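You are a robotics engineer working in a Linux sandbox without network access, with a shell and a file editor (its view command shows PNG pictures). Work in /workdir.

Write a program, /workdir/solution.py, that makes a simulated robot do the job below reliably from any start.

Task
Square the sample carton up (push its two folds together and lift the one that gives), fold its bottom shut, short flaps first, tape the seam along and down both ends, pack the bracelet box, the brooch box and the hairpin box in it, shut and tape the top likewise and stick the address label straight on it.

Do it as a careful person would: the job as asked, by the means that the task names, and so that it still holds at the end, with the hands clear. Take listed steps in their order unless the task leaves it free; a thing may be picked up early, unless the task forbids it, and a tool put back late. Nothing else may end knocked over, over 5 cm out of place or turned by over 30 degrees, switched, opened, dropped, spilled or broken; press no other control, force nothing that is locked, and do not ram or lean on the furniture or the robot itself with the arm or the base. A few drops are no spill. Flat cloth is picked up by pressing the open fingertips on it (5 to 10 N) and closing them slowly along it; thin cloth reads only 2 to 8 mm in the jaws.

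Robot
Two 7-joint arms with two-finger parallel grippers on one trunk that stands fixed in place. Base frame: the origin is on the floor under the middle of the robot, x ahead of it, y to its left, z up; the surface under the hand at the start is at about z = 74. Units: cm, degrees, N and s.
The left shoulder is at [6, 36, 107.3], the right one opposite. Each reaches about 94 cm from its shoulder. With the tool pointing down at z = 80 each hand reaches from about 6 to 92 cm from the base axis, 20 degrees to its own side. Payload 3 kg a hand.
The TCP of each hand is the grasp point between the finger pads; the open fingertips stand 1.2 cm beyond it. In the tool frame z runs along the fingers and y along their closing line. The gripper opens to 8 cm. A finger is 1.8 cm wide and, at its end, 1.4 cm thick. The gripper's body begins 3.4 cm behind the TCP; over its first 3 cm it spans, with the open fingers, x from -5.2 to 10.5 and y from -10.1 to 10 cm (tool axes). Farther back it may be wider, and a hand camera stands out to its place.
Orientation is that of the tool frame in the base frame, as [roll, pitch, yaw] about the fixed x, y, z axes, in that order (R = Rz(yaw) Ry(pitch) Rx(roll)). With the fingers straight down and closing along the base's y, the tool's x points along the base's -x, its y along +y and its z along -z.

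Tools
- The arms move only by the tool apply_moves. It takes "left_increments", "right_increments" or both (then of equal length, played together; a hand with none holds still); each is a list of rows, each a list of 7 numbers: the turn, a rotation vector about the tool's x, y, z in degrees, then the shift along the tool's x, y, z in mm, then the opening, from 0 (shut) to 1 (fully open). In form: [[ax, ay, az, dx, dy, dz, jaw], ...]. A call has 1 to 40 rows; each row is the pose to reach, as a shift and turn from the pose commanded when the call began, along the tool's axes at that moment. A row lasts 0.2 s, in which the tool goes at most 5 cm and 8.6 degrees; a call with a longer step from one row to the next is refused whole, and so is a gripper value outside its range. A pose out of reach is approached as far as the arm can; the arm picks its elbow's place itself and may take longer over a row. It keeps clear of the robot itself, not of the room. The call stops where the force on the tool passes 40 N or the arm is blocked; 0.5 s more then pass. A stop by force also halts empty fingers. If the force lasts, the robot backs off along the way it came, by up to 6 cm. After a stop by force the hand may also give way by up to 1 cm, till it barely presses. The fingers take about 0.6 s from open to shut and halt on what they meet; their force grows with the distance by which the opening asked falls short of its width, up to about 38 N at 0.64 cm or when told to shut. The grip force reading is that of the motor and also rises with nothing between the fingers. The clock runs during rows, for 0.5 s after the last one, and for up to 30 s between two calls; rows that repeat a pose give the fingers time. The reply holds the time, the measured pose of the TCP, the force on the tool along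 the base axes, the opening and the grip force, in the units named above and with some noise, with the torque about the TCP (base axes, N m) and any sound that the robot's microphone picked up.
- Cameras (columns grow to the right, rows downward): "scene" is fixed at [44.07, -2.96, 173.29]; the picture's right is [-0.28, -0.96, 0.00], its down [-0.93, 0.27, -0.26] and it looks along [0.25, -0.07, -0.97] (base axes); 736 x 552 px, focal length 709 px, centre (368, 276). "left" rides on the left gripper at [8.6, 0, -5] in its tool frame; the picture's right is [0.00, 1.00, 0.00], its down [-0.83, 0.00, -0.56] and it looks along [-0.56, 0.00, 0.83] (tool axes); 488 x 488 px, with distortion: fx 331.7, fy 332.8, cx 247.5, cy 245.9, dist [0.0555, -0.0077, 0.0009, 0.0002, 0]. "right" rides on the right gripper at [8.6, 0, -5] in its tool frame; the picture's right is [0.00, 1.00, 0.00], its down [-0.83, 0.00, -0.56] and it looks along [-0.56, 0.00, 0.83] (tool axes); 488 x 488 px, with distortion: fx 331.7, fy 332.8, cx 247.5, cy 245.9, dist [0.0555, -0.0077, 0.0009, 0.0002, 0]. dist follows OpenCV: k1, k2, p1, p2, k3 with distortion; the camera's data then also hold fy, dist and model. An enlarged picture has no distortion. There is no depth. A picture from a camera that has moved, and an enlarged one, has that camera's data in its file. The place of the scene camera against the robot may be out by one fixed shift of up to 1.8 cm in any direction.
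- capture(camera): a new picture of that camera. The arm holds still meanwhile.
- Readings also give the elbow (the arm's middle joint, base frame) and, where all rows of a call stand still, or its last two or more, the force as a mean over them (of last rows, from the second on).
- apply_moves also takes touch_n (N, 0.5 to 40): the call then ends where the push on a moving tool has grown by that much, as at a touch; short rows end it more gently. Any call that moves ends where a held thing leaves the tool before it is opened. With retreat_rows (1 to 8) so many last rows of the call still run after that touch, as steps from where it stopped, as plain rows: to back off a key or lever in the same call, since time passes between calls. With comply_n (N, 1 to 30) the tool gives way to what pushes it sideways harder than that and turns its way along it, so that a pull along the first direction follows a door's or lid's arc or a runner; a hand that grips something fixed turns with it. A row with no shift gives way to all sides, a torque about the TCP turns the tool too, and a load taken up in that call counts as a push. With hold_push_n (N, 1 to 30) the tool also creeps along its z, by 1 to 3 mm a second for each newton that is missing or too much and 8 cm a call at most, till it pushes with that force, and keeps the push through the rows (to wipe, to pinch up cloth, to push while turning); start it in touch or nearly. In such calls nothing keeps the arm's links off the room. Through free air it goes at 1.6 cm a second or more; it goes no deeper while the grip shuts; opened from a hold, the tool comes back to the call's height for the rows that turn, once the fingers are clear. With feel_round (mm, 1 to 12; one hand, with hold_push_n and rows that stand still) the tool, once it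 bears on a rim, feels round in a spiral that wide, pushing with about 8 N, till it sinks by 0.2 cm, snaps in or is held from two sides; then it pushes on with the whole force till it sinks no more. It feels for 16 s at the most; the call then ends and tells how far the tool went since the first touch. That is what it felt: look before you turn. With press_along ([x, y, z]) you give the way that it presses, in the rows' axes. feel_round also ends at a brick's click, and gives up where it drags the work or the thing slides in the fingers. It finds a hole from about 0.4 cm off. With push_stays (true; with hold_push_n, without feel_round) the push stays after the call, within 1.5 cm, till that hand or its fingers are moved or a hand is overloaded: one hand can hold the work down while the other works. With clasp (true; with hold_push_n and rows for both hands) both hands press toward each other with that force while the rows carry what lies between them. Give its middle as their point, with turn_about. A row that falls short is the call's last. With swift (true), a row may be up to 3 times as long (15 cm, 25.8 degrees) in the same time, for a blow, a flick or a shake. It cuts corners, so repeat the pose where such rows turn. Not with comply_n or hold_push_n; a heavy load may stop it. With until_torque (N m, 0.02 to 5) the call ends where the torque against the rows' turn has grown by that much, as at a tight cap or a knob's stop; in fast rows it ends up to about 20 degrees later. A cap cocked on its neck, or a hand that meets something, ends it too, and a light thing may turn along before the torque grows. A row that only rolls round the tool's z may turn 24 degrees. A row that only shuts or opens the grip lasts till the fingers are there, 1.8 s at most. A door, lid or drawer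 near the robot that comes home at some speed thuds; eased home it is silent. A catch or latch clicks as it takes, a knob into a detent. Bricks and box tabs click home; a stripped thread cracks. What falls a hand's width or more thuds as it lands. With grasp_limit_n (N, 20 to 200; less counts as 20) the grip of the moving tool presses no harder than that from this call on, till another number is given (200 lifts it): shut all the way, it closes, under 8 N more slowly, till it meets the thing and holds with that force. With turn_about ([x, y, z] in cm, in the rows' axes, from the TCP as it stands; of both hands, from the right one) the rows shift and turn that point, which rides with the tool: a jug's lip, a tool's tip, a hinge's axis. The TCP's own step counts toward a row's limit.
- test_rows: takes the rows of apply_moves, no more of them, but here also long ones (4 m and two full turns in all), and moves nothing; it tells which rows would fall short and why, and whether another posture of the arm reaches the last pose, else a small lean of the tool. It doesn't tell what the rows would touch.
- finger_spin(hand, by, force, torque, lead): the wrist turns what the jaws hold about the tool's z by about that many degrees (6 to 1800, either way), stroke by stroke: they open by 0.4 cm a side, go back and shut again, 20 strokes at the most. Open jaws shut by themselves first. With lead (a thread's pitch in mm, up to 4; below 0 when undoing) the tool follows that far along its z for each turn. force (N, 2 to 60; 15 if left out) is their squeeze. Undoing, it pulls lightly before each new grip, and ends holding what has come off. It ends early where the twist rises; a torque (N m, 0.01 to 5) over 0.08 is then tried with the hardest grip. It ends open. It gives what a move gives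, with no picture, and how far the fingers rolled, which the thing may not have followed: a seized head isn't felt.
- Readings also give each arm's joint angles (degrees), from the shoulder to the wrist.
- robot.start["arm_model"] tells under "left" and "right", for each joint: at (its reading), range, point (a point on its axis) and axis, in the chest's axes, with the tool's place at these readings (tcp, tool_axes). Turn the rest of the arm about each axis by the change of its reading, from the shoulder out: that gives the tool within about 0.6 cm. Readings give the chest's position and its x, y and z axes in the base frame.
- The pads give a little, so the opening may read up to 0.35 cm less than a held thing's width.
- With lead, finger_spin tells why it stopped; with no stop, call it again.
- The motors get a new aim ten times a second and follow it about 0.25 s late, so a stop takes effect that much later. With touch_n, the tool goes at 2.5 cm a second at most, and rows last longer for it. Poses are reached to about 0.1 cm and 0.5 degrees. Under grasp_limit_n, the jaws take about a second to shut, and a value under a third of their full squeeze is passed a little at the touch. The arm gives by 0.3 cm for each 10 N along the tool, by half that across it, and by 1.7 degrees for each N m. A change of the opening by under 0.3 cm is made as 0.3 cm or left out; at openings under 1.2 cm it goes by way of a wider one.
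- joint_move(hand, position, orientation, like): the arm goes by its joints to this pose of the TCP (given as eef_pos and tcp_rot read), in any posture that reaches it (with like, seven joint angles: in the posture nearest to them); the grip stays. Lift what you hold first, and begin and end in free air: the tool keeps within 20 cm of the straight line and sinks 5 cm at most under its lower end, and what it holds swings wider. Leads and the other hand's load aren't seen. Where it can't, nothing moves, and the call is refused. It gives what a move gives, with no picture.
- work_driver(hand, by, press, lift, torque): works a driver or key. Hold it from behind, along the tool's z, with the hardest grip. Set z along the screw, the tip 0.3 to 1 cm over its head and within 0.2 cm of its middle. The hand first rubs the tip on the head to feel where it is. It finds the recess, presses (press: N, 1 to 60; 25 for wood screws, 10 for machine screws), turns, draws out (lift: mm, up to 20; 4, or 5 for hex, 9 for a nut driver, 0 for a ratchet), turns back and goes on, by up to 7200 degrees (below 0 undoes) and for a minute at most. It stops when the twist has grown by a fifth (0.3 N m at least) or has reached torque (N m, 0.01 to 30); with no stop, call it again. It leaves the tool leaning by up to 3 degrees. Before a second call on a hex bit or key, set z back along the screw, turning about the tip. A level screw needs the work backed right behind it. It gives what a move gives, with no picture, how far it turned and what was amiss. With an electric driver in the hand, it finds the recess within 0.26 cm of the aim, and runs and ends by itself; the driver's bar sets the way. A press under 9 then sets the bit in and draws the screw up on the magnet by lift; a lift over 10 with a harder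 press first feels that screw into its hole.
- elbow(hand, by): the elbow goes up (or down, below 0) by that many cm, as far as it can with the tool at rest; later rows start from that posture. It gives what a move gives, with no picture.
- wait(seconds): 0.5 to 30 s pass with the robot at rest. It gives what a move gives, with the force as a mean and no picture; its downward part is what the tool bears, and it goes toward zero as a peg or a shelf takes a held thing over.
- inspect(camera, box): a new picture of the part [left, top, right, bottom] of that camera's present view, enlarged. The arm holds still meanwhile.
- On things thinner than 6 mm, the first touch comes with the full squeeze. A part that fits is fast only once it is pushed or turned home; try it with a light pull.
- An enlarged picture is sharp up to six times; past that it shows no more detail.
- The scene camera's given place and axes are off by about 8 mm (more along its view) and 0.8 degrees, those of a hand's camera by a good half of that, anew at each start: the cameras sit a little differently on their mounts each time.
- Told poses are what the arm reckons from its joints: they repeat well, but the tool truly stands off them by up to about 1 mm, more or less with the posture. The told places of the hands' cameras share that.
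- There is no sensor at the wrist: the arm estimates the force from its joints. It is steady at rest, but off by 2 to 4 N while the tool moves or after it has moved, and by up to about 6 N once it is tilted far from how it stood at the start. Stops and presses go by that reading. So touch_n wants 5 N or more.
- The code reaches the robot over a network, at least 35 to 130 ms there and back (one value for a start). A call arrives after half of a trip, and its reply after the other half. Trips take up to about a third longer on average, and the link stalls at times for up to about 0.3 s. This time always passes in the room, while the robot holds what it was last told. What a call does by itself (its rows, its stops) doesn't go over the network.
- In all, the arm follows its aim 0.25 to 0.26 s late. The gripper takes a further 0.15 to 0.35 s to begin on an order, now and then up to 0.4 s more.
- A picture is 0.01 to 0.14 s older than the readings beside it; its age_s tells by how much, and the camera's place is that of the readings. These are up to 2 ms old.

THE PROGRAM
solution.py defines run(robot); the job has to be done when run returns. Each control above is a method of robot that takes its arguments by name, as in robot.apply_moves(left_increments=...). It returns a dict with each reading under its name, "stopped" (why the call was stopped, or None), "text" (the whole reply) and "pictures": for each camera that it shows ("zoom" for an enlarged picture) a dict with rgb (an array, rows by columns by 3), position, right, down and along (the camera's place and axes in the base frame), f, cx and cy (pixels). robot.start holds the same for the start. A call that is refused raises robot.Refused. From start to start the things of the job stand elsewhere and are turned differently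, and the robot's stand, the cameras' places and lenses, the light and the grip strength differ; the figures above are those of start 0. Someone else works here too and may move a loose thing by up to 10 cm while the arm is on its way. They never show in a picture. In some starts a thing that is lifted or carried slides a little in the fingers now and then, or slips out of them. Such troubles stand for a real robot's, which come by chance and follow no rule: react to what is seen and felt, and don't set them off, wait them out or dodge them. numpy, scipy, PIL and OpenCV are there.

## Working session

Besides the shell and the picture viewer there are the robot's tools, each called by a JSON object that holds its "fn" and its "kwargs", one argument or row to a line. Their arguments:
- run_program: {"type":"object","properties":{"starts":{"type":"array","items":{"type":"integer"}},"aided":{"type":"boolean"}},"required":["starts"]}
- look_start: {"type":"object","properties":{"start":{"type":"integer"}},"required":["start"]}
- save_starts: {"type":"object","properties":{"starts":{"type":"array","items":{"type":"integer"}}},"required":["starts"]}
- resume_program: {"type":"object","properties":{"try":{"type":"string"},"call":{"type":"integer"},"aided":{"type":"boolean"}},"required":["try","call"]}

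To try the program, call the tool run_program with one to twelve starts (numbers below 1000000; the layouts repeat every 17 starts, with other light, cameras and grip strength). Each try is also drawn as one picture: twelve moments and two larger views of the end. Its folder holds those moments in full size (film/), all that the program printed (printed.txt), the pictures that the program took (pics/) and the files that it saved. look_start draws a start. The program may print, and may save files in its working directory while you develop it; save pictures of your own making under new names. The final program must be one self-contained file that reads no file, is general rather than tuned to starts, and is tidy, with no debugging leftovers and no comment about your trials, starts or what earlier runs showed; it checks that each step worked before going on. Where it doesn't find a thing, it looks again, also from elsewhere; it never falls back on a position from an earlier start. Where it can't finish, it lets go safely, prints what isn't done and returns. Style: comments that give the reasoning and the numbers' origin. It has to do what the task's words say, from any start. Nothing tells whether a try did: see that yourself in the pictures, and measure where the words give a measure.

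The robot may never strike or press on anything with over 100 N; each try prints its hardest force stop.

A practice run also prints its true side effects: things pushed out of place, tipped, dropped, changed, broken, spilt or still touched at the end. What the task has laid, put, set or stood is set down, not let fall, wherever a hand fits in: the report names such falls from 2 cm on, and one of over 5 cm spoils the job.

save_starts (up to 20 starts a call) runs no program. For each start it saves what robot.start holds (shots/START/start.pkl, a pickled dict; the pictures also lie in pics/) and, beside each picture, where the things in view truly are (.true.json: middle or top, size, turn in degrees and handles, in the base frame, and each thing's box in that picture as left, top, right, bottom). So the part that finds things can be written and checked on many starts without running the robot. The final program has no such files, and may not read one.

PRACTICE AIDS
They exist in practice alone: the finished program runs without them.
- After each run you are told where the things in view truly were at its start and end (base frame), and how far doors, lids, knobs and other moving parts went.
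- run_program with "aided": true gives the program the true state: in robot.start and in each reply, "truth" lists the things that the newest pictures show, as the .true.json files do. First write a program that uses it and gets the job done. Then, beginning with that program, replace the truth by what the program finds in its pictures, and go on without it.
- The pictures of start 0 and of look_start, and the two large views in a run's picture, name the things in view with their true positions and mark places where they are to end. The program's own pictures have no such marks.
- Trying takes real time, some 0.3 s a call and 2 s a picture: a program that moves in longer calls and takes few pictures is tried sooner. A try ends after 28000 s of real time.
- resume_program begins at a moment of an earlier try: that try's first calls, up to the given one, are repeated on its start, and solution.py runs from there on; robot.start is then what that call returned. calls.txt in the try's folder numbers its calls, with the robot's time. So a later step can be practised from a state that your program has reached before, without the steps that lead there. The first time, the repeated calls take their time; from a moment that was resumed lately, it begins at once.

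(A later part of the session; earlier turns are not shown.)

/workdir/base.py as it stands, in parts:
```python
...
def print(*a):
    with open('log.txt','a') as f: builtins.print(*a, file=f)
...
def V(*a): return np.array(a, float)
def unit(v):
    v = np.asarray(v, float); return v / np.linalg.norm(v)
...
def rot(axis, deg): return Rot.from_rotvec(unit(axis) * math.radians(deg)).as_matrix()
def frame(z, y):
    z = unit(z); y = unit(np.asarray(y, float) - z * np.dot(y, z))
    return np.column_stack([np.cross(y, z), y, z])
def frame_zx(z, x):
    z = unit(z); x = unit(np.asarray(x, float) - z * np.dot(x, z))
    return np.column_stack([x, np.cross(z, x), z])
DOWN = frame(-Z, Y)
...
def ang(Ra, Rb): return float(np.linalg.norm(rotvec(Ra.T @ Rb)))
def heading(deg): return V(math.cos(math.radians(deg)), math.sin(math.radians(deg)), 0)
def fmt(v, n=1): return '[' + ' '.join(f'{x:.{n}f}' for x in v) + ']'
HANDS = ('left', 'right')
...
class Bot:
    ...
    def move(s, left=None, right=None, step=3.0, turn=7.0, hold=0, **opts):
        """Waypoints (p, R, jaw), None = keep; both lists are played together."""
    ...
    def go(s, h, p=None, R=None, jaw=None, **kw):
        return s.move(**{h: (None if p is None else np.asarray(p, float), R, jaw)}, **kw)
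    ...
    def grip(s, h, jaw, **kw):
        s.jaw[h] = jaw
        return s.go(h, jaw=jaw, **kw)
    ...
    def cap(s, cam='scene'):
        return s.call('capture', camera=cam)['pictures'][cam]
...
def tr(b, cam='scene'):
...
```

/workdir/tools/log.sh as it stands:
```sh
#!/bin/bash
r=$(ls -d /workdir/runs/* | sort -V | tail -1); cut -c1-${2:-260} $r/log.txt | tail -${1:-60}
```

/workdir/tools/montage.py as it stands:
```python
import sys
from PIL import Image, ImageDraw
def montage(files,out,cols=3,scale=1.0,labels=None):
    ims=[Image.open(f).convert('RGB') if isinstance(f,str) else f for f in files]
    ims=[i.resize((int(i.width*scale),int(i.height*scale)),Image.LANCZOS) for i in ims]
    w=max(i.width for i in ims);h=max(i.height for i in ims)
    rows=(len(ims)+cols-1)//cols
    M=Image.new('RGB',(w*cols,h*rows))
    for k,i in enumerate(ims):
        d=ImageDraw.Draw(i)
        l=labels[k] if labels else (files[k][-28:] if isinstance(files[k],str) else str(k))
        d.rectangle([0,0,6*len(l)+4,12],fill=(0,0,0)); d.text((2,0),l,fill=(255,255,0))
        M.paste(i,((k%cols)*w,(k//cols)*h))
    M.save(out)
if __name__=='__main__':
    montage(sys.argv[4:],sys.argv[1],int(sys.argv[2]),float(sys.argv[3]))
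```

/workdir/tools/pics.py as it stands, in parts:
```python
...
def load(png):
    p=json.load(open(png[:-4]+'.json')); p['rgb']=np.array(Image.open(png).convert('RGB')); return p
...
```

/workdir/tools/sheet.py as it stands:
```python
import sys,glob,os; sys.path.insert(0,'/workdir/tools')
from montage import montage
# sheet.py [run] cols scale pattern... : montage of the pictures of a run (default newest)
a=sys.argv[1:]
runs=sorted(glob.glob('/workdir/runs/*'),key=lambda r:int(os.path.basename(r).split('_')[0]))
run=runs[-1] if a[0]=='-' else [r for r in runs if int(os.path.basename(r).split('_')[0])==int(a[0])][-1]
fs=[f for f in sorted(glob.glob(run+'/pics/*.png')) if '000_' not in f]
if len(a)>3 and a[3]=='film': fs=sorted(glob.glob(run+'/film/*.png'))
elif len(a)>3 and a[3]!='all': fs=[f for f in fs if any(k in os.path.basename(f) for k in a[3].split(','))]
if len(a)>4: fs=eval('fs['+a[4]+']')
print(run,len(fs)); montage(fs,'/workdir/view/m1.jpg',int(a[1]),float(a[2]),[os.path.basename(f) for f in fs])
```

View /workdir/view/m1.jpg

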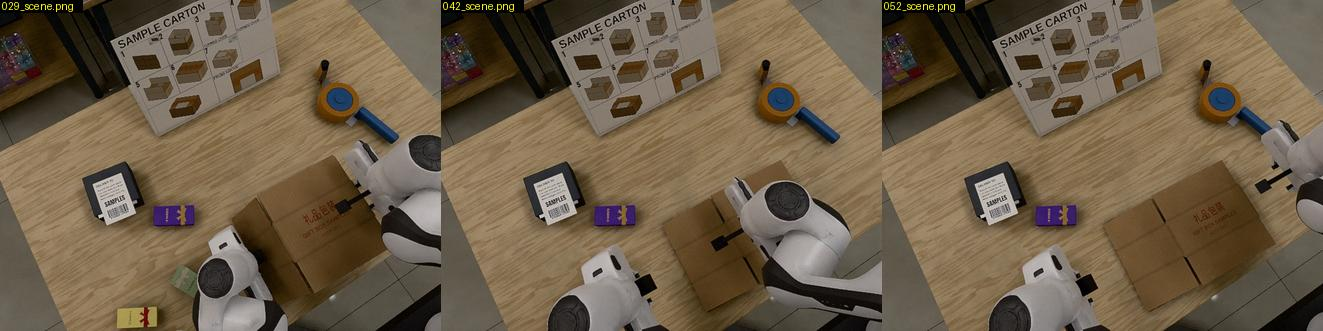

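```bash
cd /workdir; cat > kin.py <<'E'
from base import *
def skew_rot(a, t):
    K = np.array([[0, -a[2], a[1]], [a[2], 0, -a[0]], [-a[1], a[0], 0]])
    return np.eye(3) + math.sin(t) * K + (1 - math.cos(t)) * K @ K
class Arm:
    def __init__(s, start, h):
        m = start['arm_model'][h]; c = V(*start['chest position']); A = np.array(start['chest axes']).T
        s.q0 = V(*m['at']); s.lo, s.hi = np.array(m['range']).T
        s.pt = np.array(m['point']) @ A.T + c; s.ax = np.array([unit(a) for a in m['axis']]) @ A.T
        s.tcp = A @ V(*m['tcp']) + c; s.R = Rot.from_matrix(A @ np.array(m['tool_axes']).T).as_matrix()
    def fk(s, q):
        R = np.eye(3); t = np.zeros(3); pts = np.empty((7, 3)); axs = np.empty((7, 3))
        for i in range(7):
            pts[i] = R @ s.pt[i] + t; axs[i] = R @ s.ax[i]
            R = R @ skew_rot(s.ax[i], math.radians(q[i] - s.q0[i])); t = pts[i] - R @ s.pt[i]
        return R @ s.tcp + t, R @ s.R, pts, axs
    def ik(s, p, R, q, iters=60, rest=None):
        q = np.array(q, float); mid = (s.lo + s.hi) / 2; half = (s.hi - s.lo) / 2
        for k in range(iters):
            pc, Rc, pts, axs = s.fk(q)
            e = np.r_[p - pc, 20 * Rot.from_matrix(R @ Rc.T).as_rotvec()]
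            J = np.vstack([np.cross(axs, pc - pts).T, 20 * axs.T])
            Jp = J.T @ np.linalg.inv(J @ J.T + 2 * np.eye(6))
            u = (q - mid) / half; g = -0.15 * u ** 7 if rest is None else np.radians(rest - q) * 0.2 - 0.3 * u ** 9
            dq = Jp @ e + (np.eye(7) - np.linalg.pinv(J) @ J) @ g
            dq *= min(1, 0.3 / (np.abs(dq).max() + 1e-9))
            q = np.clip(q + np.degrees(dq), s.lo, s.hi)
            if np.linalg.norm(e) < 0.02 and np.abs(dq).max() < 2e-3: break
        pc, Rc, pts, _ = s.fk(q)
        return q, np.linalg.norm(p - pc) + ang(R, Rc) / 3
    def margin(s, q): return float(np.minimum(q - s.lo, s.hi - q).min())
E
cat > tools/k.py <<'E'
import sys,pickle; sys.path.insert(0,'/workdir')
from kin import *
from builtins import print
START=pickle.load(open('/workdir/shots/0/start.pkl','rb'))
A={h:Arm(START,h) for h in HANDS}
HOME={'left':V(10,0,0,125,0,55,10),'right':V(10,0,0,125,0,55,10)}
def path(h,poses,q=None,show=True,name=''):
    a=A[h]; q=HOME[h] if q is None else q
    p0,R0,_,_=a.fk(q); out=[]
    for p,R in poses:
        n=max(1,int(max(np.linalg.norm(p-p0)/5,ang(R,R0)/10))+1); rv=Rot.from_matrix(R0.T@R).as_rotvec(); worst=0
        for i in range(1,n+1):
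            q,e=a.ik(p0+(p-p0)*i/n,R0@Rot.from_rotvec(rv*i/n).as_matrix(),q,iters=8 if i<n else 40); 
        pts=a.fk(q)[2]
        if show: print(name,h[0],fmt(p,0),'err%.1f'%e,'q',fmt(q,0),'m%.0f'%a.margin(q),'elbow',fmt(pts[3],0),'wrist',fmt(pts[5],0))
        p0,R0=p,R; out.append((q,e))
    return out
def lean(d,a): return unit(d*math.sin(math.radians(a))-Z*math.cos(math.radians(a)))
E
python3 - <<'E'
import sys; sys.path.insert(0,'tools')
from k import *
print(A['right'].fk(V(-0.7,-25.6,-3.4,146.9,-1.6,58.7,-2.9))[0], A['left'].fk(V(6.8,-3.1,2.3,126.5,0.2,56.5,9.0))[0])
for x in (45,55,65):
    path('right',[(V(x,-25,80),frame_zx(lean(X,40),-Y))],name='pinchback')
    path('right',[(V(x,-25,80),frame_zx(lean(X,40),Y))],name='pinchback')
    path('right',[(V(x,-25,82),frame_zx(X,Z))],name='horiz')
    path('right',[(V(x,-25,82),frame_zx(X,-Z))],name='horiz')
    path('left',[(V(x,-5,82),frame_zx(X,-Z))],name='horiz')
    path('left',[(V(x,-5,82),frame_zx(-Y,Z))],name='side')
    path('left',[(V(x,-5,82),frame_zx(-Y,-Z))],name='side')
E
```

```text
[ 45.57 -38.94 105.73] [ 57.3   27.75 104.36]
pinchback r [45 -25 80] err0.0 q [-12 15 26 152 -151 28 70] m13 elbow [22 -36 136] wrist [38 -28 101]
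pinchback r [45 -25 80] err0.0 q [115 65 -63 153 150 30 18] m14 elbow [-0 -5 117] wrist [30 -17 94]
horiz r [45 -25 82] err0.0 q [-74 79 41 161 136 93 -65] m13 elbow [20 -65 107] wrist [24 -33 86]
horiz r [45 -25 82] err25.2 q [-46 44 44 170 -164 103 119] m0 elbow [28 -51 126] wrist [23 -31 92]
horiz l [45 -5 82] err6.8 q [-4 77 57 133 -164 122 119] m0 elbow [38 31 110] wrist [24 2 88]
side l [45 -5 82] err0.0 q [7 42 20 127 110 73 6] m47 elbow [32 30 126] wrist [44 16 91]
side l [45 -5 82] err0.0 q [22 40 6 128 116 81 -171] m38 elbow [30 25 126] wrist [44 16 91]
pinchback r [55 -25 80] err0.0 q [-19 26 28 136 -146 23 55] m18 elbow [26 -39 133] wrist [47 -30 100]
pinchback r [55 -25 80] err7.3 q [17 33 4 149 22 -33 88] m0 elbow [29 -28 129] wrist [35 -25 90]
horiz r [55 -25 82] err0.0 q [-70 81 52 148 147 83 -63] m17 elbow [23 -64 107] wrist [34 -33 86]
horiz r [55 -25 82] err23.6 q [-53 53 50 156 -164 89 119] m0 elbow [28 -55 122] wrist [33 -31 91]
horiz l [55 -5 82] err7.0 q [-7 74 55 123 -164 107 119] m0 elbow [38 33 112] wrist [34 2 88]
side l [55 -5 82] err0.0 q [4 50 21 111 102 69 17] m49 elbow [35 31 122] wrist [53 16 90]
side l [55 -5 82] err0.0 q [12 48 13 111 106 74 -162] m47 elbow [34 28 123] wrist [52 16 90]
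pinchback r [65 -25 80] err0.0 q [-12 35 19 117 -136 15 43] m28 elbow [31 -39 129] wrist [56 -31 100]
pinchback r [65 -25 80] err0.0 q [10 39 8 131 28 -32 75] m1 elbow [32 -30 127] wrist [45 -23 90]
horiz r [65 -25 82] err0.0 q [-63 83 58 132 153 74 -61] m11 elbow [27 -61 107] wrist [44 -33 86]
horiz r [65 -25 82] err21.0 q [-53 63 53 138 -164 78 119] m0 elbow [30 -56 117] wrist [43 -31 90]
horiz l [65 -5 82] err6.6 q [-6 74 53 108 -164 92 119] m0 elbow [38 33 111] wrist [44 2 88]
side l [65 -5 82] err0.0 q [3 60 22 91 93 67 28] m39 elbow [37 31 117] wrist [61 16 90]
side l [65 -5 82] err0.0 q [5 59 20 91 95 68 -152] m40 elbow [37 31 117] wrist [61 16 90]
```

```bash
cd /workdir
cat >> base.py <<'E'
def lean(d, a): return unit(np.asarray(d) * math.sin(math.radians(a)) - Z * math.cos(math.radians(a)))
E
cat > solution.py <<'E'
import sys; sys.path.insert(0,'/workdir')
from base import *
def run(robot):
    b = Bot(robot)
    tr(b)
    h=heading(-94); e=np.cross(Z,h)
    f=V(*b.truth['back top flap']['centre']); print(b.truth['back top flap'], b.truth['left top flap'])
    g=f+2.4*e-7.5*h+0.2*Z
    R=frame(lean(-e,40),Z); print(R)
    if R[1,0]>0: R=frame(lean(-e,40),-Z)
    b.move(left=(V(45,25,100),DOWN,1))
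    b.go('right',g+5*e+12*Z,R,0.5); b.go('right',g+5*e); b.go('right',g,step=1); tr(b); b.cap('right')
    b.grip('right',0.15); tr(b,None)
    R2=rot(h,0)@frame(lean(-e,60),R[:,1])
    b.go('right',g+7*Z-1*e,R2,step=1); tr(b,None)
    b.grip('right',0); tr(b); b.cap('right')
    R3=frame(-Z,R[:,1])
    b.go('right',V(55,-20,104),R3,step=2,turn=4); tr(b); print(b.truth['back top flap'],b.truth['back bottom flap'],b.truth['back wall'])
E
```

```text
(no output)
```

{"fn": "resume_program", "kwargs": {
  "try": "011_start4",
  "call": 24,
  "aided": true
}}

```text
start 4: the program ran to its end; ended at 66 s after 14 calls; force stops 0; side effects: sample carton back top is still touched; picture: runs/013_start4/film.png
truly, at the start (base frame, cm): sample carton middle [66.5, -14.0, 74.2], turned -93.0 degrees; bracelet box middle [68.0, 6.8, 75.6], turned 150.0 degrees; sample carton inside top [62.3, -13.8, 81.8], turned -93.0 degrees; brooch box middle [51.8, 11.8, 75.8], turned -61.0 degrees; hairpin box middle [51.0, 26.4, 75.5], turned 151.0 degrees; address label middle [78.5, 17.6, 81.5], turned -98.0 degrees; sample carton back bottom flap middle [57.1, -28.5, 75.1], turned to 0.0 degrees (shut 90.0, open 0.0); sample carton front bottom flap middle [57.9, -13.5, 74.2], turned to 0.0 degrees (shut 90.0, open 0.0); sample carton left bottom flap middle [58.5, -10.1, 74.8], turned to 0.0 degrees (shut 90.0, open 0.0); sample carton back wall middle [65.7, -29.0, 75.1], turned to 178.0 degrees (shut 90.0, open 0.0); sample carton left wall middle [66.7, -10.5, 74.8], turned to 2.0 degrees (shut 90.0, open 0.0); sample carton back top flap middle [74.3, -29.5, 75.1], turned to 0.0 degrees (shut 90.0, open 0.0); label feeder middle [81.0, 17.2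, 77.7], turned -98.0 degrees; sample carton front top flap middle [75.2, -14.5, 74.2], turned to 0.0 degrees (shut 90.0, open 0.0); sample carton left top flap middle [75.0, -11.0, 74.8], turned to 0.0 degrees (shut 90.0, open 0.0); blue tape gun middle [68.7, -51.2, 76.9], turned 13.0 degrees
truly, at the end (base frame, cm): sample carton middle [61.0, -13.7, 91.5], turned -94.0 degrees; bracelet box middle [68.0, 6.8, 75.6], turned 150.0 degrees; sample carton inside top [53.2, -13.1, 87.5], turned -94.0 degrees; brooch box middle [51.8, 11.8, 75.8], turned -61.0 degrees; hairpin box middle [51.0, 26.4, 75.5], turned 151.0 degrees; address label middle [78.5, 17.6, 81.5], turned -98.0 degrees; sample carton back top flap middle [54.4, -27.3, 100.2], turned to -1.7 degrees (shut 90.0, open 0.0); sample carton front top flap middle [61.2, -13.8, 100.1], turned to 0.4 degrees (shut 90.0, open 0.0); sample carton left top flap middle [58.5, -9.5, 99.8], turned to -0.0 degrees (shut 90.0, open 0.0); sample carton right top flap middle [57.3, -31.6, 99.7], turned to 0.0 degrees (shut 90.0, open 0.0); sample carton back wall middle [54.2, -27.3, 91.6], turned to 159.1 degrees (shut 90.0, open 0.0); sample carton left wall middle [58.2, -9.4, 91.6], turned to 20.9 degrees (shut 90.0, open 0.0); sample carton right wall middle [57.0, -31.6, 91.5], turned to 20.9 degrees (shut 90.0, open 0.0); sample carton back bottom flap middle [53.9, -27.2, 83.0], turned to -0.8 degrees (shut 90.0, open 0.0); sample carton front bottom flap middle [60.6, -13.6, 82.9], turned to 1.4 degrees (shut 90.0, open 0.0); sample carton left bottom flap middle [57.8, -9.3, 83.4], turned to -1.4 degrees (shut 90.0, open 0.0)
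truly, parts that move: sample carton back bottom flap turns from 90 (shut) to 0 (open) degrees: 0 at the start, -0.8 to 0 on the way, -0.8 at the end; sample carton front bottom flap turns from 90 (shut) to 0 (open) degrees: 0 at the start, 0 to 2.3 on the way, 1.4 at the end; sample carton left bottom flap turns from 90 (shut) to 0 (open) degrees: 0 at the start, -1.8 to 0 on the way, -1.4 at the end; sample carton back wall turns from 90 (shut) to 0 (open) degrees: 178 at the start, 112.1 to 178 on the way, 159.1 at the end; sample carton left wall turns from 90 (shut) to 0 (open) degrees: 2 at the start, 2 to 67.9 on the way, 20.9 at the end; sample carton back top flap turns from 90 (shut) to 0 (open) degrees: 0 at the start, -9.9 to 0 on the way, -1.7 at the end; sample carton front top flap turns from 90 (shut) to 0 (open) degrees: 0 at the start, 0 to 0.4 on the way, 0.4 at the end; sample carton left top flap turns from 90 (shut) to 0 (open) degrees: 0 at the start, 0 to 0 on the way, -0 at the end
```

```bash
cd /workdir; tools/log.sh 60 600;  python3 tools/sheet.py - 3 0.6 all
```

```text
   T C[46.7, -16.7, 74.2] y-94.0 t0 in[42.5, -16.5, 81.8] -94.0 bb=0 bt=0 bw=160 fb=0 ft=0 lb=0 lt=0 lw=20
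{'name': 'sample carton back top flap', 'centre': [54.4, -31.3, 79.7], 'handles': [[57.4, -31.5, 79.7]], 'moves': 'turns', 'axis': [0.06, 1.0, 0.0], 'pivot': [50.6, -31.1, 79.7], 'now': 0.0, 'shut_open': [90.0, 0.0]} {'name': 'sample carton left top flap', 'centre': [55.1, -13.2, 77.1], 'handles': [[58.1, -13.4, 77.1]], 'moves': 'turns', 'axis': [0.06, 0.94, -0.34], 'pivot': [51.3, -13.0, 77.1], 'now': 0.0, 'shut_open': [90.0, 0.0]}
[[-0.07 -0.76 -0.64]
 [-1.    0.05  0.04]
 [ 0.    0.64 -0.77]]
#2 t49.2 L [45.1 25.0 99.9] e0.1/0 F[-1 -0 1] w7.8/0 
#3 t54.9 R [62.4 -24.4 91.9] e0.1/0 F[0 -0 -0] w4.1/0 
#4 t56.3 R [62.4 -24.4 80.0] e0.1/0 F[1 -0 -0] w4.1/0 
#5 t57.8 R [57.3 -24.0 79.9] e0.1/0 F[2 -1 -1] w4.1/0 
   T C[46.7, -16.7, 74.2] y-94.0 t0 in[42.5, -16.5, 81.8] -94.0 bb=0 bt=0 bw=160 fb=0 ft=0 lb=0 lt=0 lw=20
#8 t59.3 R [57.4 -24.1 79.9] e0.1/0 F[2 -0 -0] w1.4/12 
   T C[46.7, -16.1, 75.5] y-93.0 t7 in[41.6, -15.8, 82.6] -93.0 bb=-0 bt=-9 bw=174 fb=1 ft=0 lb=-1 lt=0 lw=6 rt=-0
#9 t60.9 R [56.7 -24.0 84.3] e2.7/7 F[1 -1 -3] w0.9/4 row 6 (right hand): the held thing left the tool; the commanded pose is now the
   T C[46.9, -15.8, 78.1] y-94.0 t20 in[40.3, -15.3, 83.9] -94.0 bb=-1 bt=-4 bw=175 fb=2 ft=0 lb=-2 lt=-0 lw=5 rt=0
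#10 t62.0 R [56.7 -24.0 84.3] e0.1/0 F[2 -1 -2] w0.4/28 
   T C[46.6, -15.6, 78.1] y-95.0 t20 in[40.0, -15.1, 83.9] -95.0 bb=-1 bt=-10 bw=178 fb=2 ft=0 lb=-2 lt=-0 lw=2 rt=0
#13 t65.7 R [55.0 -20.0 104.0] e0.0/0 F[-0 1 -2] w0.3/28 
   T C[61.0, -13.7, 91.5] y-94.0 t88 in[53.2, -13.1, 87.5] -94.0 bb=-1 bt=-2 bw=159 fb=1 ft=0 lb=-1 lt=-0 lw=21 rt=0 rw=21
{'name': 'sample carton back top flap', 'centre': [54.4, -27.3, 100.2], 'handles': [[54.4, -27.3, 103.2]], 'moves': 'turns', 'axis': [0.07, 1.0, 0.01], 'pivot': [54.4, -27.3, 96.4], 'now': -1.7, 'shut_open': [90.0, 0.0]} {'name': 'sample carton back bottom flap', 'centre': [53.9, -27.2, 83.0], 'handles': [[53.4, -30.7, 80.0]], 'moves': 'turns', 'axis': [-0.07, -1.0, -0.01], 'pivot': [54.0, -27.2, 86.8], 'now': -0.8, 'shut_open': [90.0, 0.0]} {'name': 'sample carton back wall', 'centre': [54.2, -27.3, 91.6], 'moves': 'turns', 'axis': [-0.04, 0.01, -1.0], 'pivot': [53.6, -38.2, 91.5], 'now': 159
/workdir/runs/013_start4 7
```

View /workdir/view/m1.jpg

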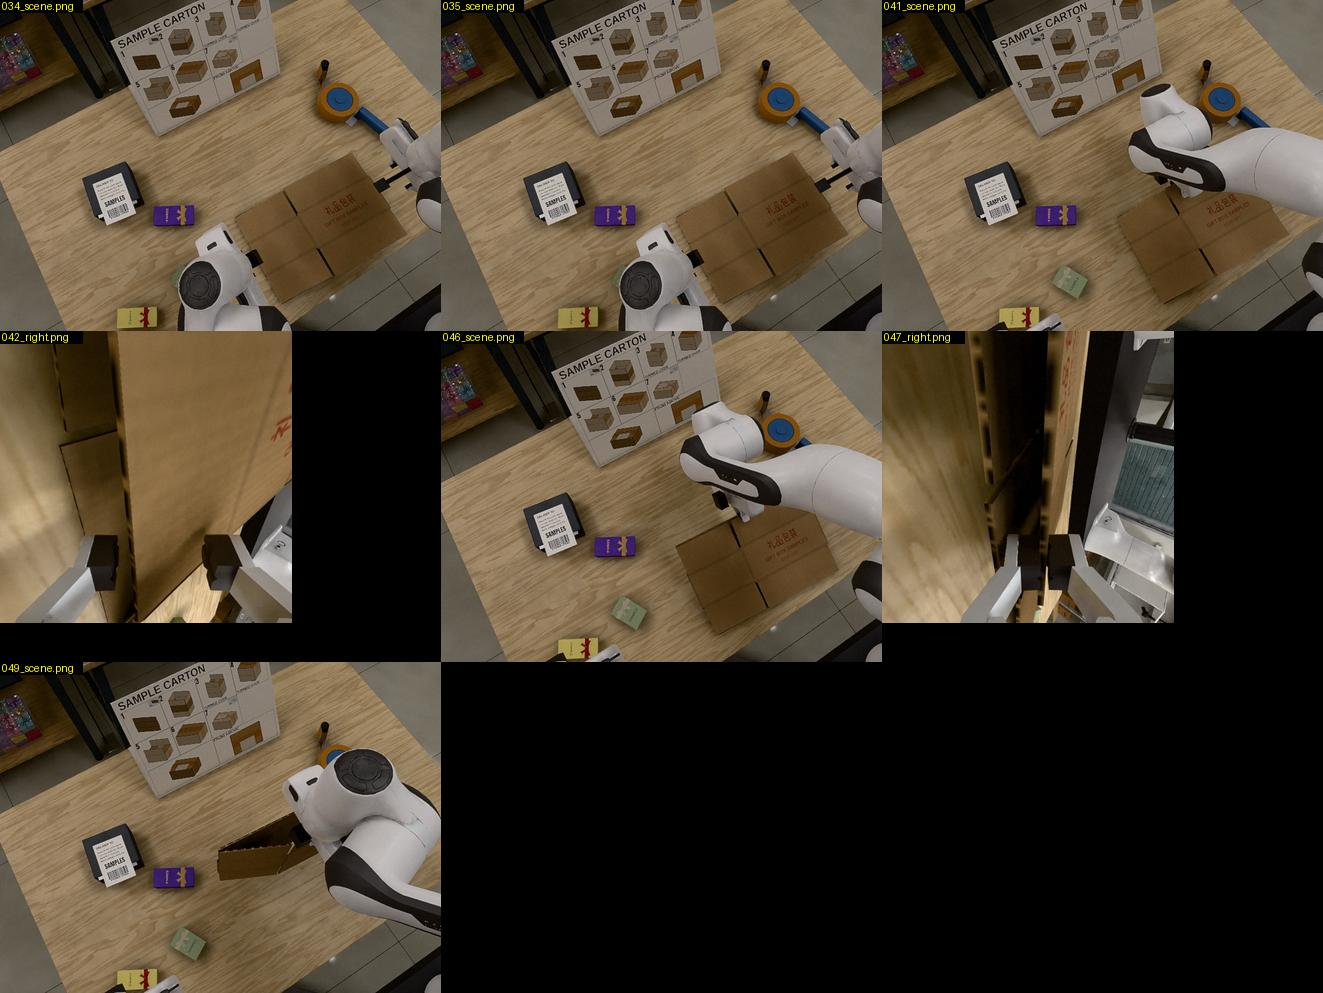

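```bash
cd /workdir; echo ------; cat base.py; echo ------; cat solution.py; ls runs | tail -5
```

```text
------
import math, time, builtins
def print(*a):
    with open('log.txt','a') as f: builtins.print(*a, file=f)
import numpy as np
import cv2
from scipy.spatial.transform import Rotation as Rot
np.set_printoptions(precision=2, suppress=True, linewidth=150)
def V(*a): return np.array(a, float)
def unit(v):
    v = np.asarray(v, float); return v / np.linalg.norm(v)
X, Y, Z = np.eye(3)
def rot(axis, deg): return Rot.from_rotvec(unit(axis) * math.radians(deg)).as_matrix()
def frame(z, y):
    z = unit(z); y = unit(np.asarray(y, float) - z * np.dot(y, z))
    return np.column_stack([np.cross(y, z), y, z])
def frame_zx(z, x):
    z = unit(z); x = unit(np.asarray(x, float) - z * np.dot(x, z))
    return np.column_stack([x, np.cross(z, x), z])
DOWN = frame(-Z, Y)
def down(yaw): return rot(Z, yaw) @ DOWN
def rotvec(R): return np.degrees(Rot.from_matrix(R).as_rotvec())
def ang(Ra, Rb): return float(np.linalg.norm(rotvec(Ra.T @ Rb)))
def heading(deg): return V(math.cos(math.radians(deg)), math.sin(math.radians(deg)), 0)
def fmt(v, n=1): return '[' + ' '.join(f'{x:.{n}f}' for x in v) + ']'
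HANDS = ('left', 'right')
CAM_AT = V(8.6, 0, -5); CAM_ALONG = unit([-0.56, 0, 0.83])
class Bot:
    def __init__(s, robot):
        s.r = robot; s.last = robot.start; s.cmd = {}; s.jaw = {}; s.truth = {}; s.n = 0; s.verbose = True
        s.take(robot.start)
        for h in HANDS:
            s.cmd[h] = s.pose(h); s.jaw[h] = min(1, s.last[h + '_gripper_width'] / 8)
    def take(s, rep):
        if 'left_eef_pos' in rep: s.last = rep
        tr = rep.get('truth')
        if tr:
            for t in tr: s.truth[t['name'].replace('sample carton ', '')] = t
            s.seen = [t['name'].replace('sample carton ', '') for t in tr]
        return rep
    def call(s, name, **kw):
        s.n += 1
        return s.take(getattr(s.r, name)(**kw))
    def pose(s, h):
        return V(*s.last[h + '_eef_pos']), Rot.from_euler('xyz', s.last[h + '_tcp_rot'], degrees=True).as_matrix()
    def force(s, h): return V(*s.last[h + '_ft_force'])
    def width(s, h): return s.last[h + '_gripper_width']
    def joints(s, h): return V(*s.last[h + '_joint angles'])
    def status(s, h):
        p, R = s.pose(h)
        return f"{h[0].upper()} {fmt(p)} e{np.linalg.norm(p - s.cmd[h][0]):.1f}/{ang(R, s.cmd[h][1]):.0f} F{fmt(s.force(h),0)} w{s.width(h):.1f}/{s.last[h + '_grip_force']:.0f}"
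    def move(s, left=None, right=None, step=3.0, turn=7.0, hold=0, **opts):
        """Waypoints (p, R, jaw), None = keep; both lists are played together."""
        ways = {h: (w if isinstance(w, list) else [w]) for h, w in (('left', left), ('right', right)) if w is not None}
        n = max(len(w) for w in ways.values())
        at = {h: (*s.cmd[h], s.jaw[h]) for h in ways}
        rows = {h: [] for h in ways}
        for i in range(n):
            to = {}
            for h, w in ways.items():
                g = tuple(w[min(i, len(w) - 1)]) + (None,) * 3
                to[h] = tuple(a if b is None else b for a, b in zip(at[h], g))
            k = max(1, *[math.ceil(max(np.linalg.norm(to[h][0] - at[h][0]) / step, ang(at[h][1], to[h][1]) / turn) - 1e-6) for h in ways])
            for h in ways:
                rv = Rot.from_matrix(at[h][1].T @ to[h][1]).as_rotvec()
                for j in range(1, k + 1):
                    t = j / k
                    rows[h].append((at[h][0] + t * (to[h][0] - at[h][0]), at[h][1] @ Rot.from_rotvec(rv * t).as_matrix(), at[h][2] + t * (to[h][2] - at[h][2])))
            at = to
        for h in ways: rows[h] += [rows[h][-1]] * hold
        total = len(next(iter(rows.values())))
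        for a in range(0, total, 40):
            kw = {}
            for h in ways:
                p0, R0 = s.cmd[h]
                kw[h + '_increments'] = [[*map(float, rotvec(R0.T @ R)), *map(float, 10 * R0.T @ (p - p0)), float(min(1, max(0, j)))] for p, R, j in rows[h][a:a + 40]]
            rep = s.call('apply_moves', **kw, **opts)
            for h in ways:
                p, R, j = rows[h][a:a + 40][-1]
                s.cmd[h] = (p, R); s.jaw[h] = j
            if s.verbose:
                print(f"#{s.n} t{rep['clock']}", *[s.status(h) for h in ways], (rep['stopped'] or '')[11:90], *[l[:150] for l in rep['text'].split('\n') if not l.startswith(('left_', 'right_', 'clock', 'chest', 'left joints', 'right joints','stop'))])
            if rep['stopped'] or 'hold_push_n' in opts or 'comply_n' in opts:
                for h in ways: s.cmd[h] = s.pose(h)
                if rep['stopped']: break
            for h in ways:
                if np.linalg.norm(s.pose(h)[0] - s.cmd[h][0]) > 1.5 or ang(s.pose(h)[1], s.cmd[h][1]) > 6:
                    print('   SHORT', h, s.joints(h)); s.cmd[h] = s.pose(h)
        return rep
    def go(s, h, p=None, R=None, jaw=None, **kw):
        return s.move(**{h: (None if p is None else np.asarray(p, float), R, jaw)}, **kw)
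    def by(s, h, d, **kw): return s.go(h, s.cmd[h][0] + np.asarray(d, float), **kw)
    def grip(s, h, jaw, **kw):
        s.jaw[h] = jaw
        return s.go(h, jaw=jaw, **kw)
    def jmove(s, h, p, R, like=None):
        kw = {} if like is None else {'like': [float(x) for x in like]}
        rep = s.call('joint_move', hand=h, position=[float(x) for x in p], orientation=[float(x) for x in Rot.from_matrix(R).as_euler('xyz', degrees=True)], **kw)
        s.cmd[h] = (np.asarray(p, float), R)
        if s.verbose: print(f"#{s.n} t{rep['clock']} J", s.status(h), s.joints(h), rep['stopped'] or '')
        if rep['stopped']: s.cmd[h] = s.pose(h)
        return rep
    def cap(s, cam='scene'):
        return s.call('capture', camera=cam)['pictures'][cam]
    def zoom(s, cam, box):
        return s.call('inspect', camera=cam, box=[int(x) for x in box])['pictures']['zoom']
    def zoom_at(s, cam, pic, p, half):
        u, v = project(pic, p); H, W = pic['rgb'].shape[:2]
        hh = half * H / W
        u = min(max(u, half), W - half); v = min(max(v, hh), H - hh)
        return s.zoom(cam, [u - half, v - hh, u + half, v + hh])
def view_pose(target, d, dist, y):
    """Tool pose whose camera looks along d at target from dist; y = picture's right."""
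    C = frame(d, y); Ct = frame(CAM_ALONG, Y)
    R = C @ Ct.T
    return np.asarray(target, float) - unit(d) * dist - R @ CAM_AT, R
def project(pic, P):
    d = np.asarray(P, float) - V(*pic['position'])
    z = d @ V(*pic['along']); x = d @ V(*pic['right']) / z; y = d @ V(*pic['down']) / z
    if pic.get('dist') is not None:
        k1, k2, p1, p2, k3 = pic['dist']; r2 = x * x + y * y; k = 1 + r2 * (k1 + r2 * (k2 + r2 * k3))
        x, y = x * k + 2 * p1 * x * y + p2 * (r2 + 2 * x * x), y * k + p1 * (r2 + 2 * y * y) + 2 * p2 * x * y
    return np.stack([pic['cx'] + pic['f'] * x, pic['cy'] + pic.get('fy', pic['f']) * y], -1)
def ray(pic, uv):
    uv = np.asarray(uv, float)
    x = (uv[..., 0] - pic['cx']) / pic['f']; y = (uv[..., 1] - pic['cy']) / pic.get('fy', pic['f'])
    if pic.get('dist') is not None:
        k1, k2, p1, p2, k3 = pic['dist']; x0, y0 = x, y
        for _ in range(6):
            r2 = x * x + y * y; k = 1 + r2 * (k1 + r2 * (k2 + r2 * k3))
            x, y = (x0 - 2 * p1 * x * y - p2 * (r2 + 2 * x * x)) / k, (y0 - p1 * (r2 + 2 * y * y) - 2 * p2 * x * y) / k
    return x[..., None] * V(*pic['right']) + y[..., None] * V(*pic['down']) + V(*pic['along'])
def on_plane(pic, uv, z, n=Z):
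    r = ray(pic, uv); c = V(*pic['position'])
    return c + r * ((z - c @ n) / (r @ n))[..., None]
def tr(b, cam='scene'):
    if cam: b.cap(cam)
    T = b.truth; out = []
    c = T.get('sample carton')
    if c and 'sample carton' in b.seen: out.append(f"C{c['centre']} y{c['yaw']} t{c['tilt']}")
    if 'inside' in b.seen: out.append(f"in{T['inside'].get('top')} {T['inside'].get('yaw')}")
    for n in sorted(b.seen):
        if 'now' in T[n]: out.append(''.join(w[0] for w in n.split()[:2]) + f"={T[n]['now']:.0f}")
    print('   T', *out)
def lean(d, a): return unit(np.asarray(d) * math.sin(math.radians(a)) - Z * math.cos(math.radians(a)))
------
import sys; sys.path.insert(0,'/workdir')
from base import *
def run(robot):
    b = Bot(robot)
    tr(b)
    h=heading(-94); e=np.cross(Z,h)
    f=V(*b.truth['back top flap']['centre']); print(b.truth['back top flap'], b.truth['left top flap'])
    g=f+2.4*e-7.5*h+0.2*Z
    R=frame(lean(-e,40),Z); print(R)
    if R[1,0]>0: R=frame(lean(-e,40),-Z)
    b.move(left=(V(45,25,100),DOWN,1))
    b.go('right',g+5*e+12*Z,R,0.5); b.go('right',g+5*e); b.go('right',g,step=1); tr(b); b.cap('right')
    b.grip('right',0.15); tr(b,None)
    R2=rot(h,0)@frame(lean(-e,60),R[:,1])
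    b.go('right',g+7*Z-1*e,R2,step=1); tr(b,None)
    b.grip('right',0); tr(b); b.cap('right')
    R3=frame(-Z,R[:,1])
    b.go('right',V(55,-20,104),R3,step=2,turn=4); tr(b); print(b.truth['back top flap'],b.truth['back bottom flap'],b.truth['back wall'])
009_start4
010_start4
011_start4
012_start4
013_start4
```

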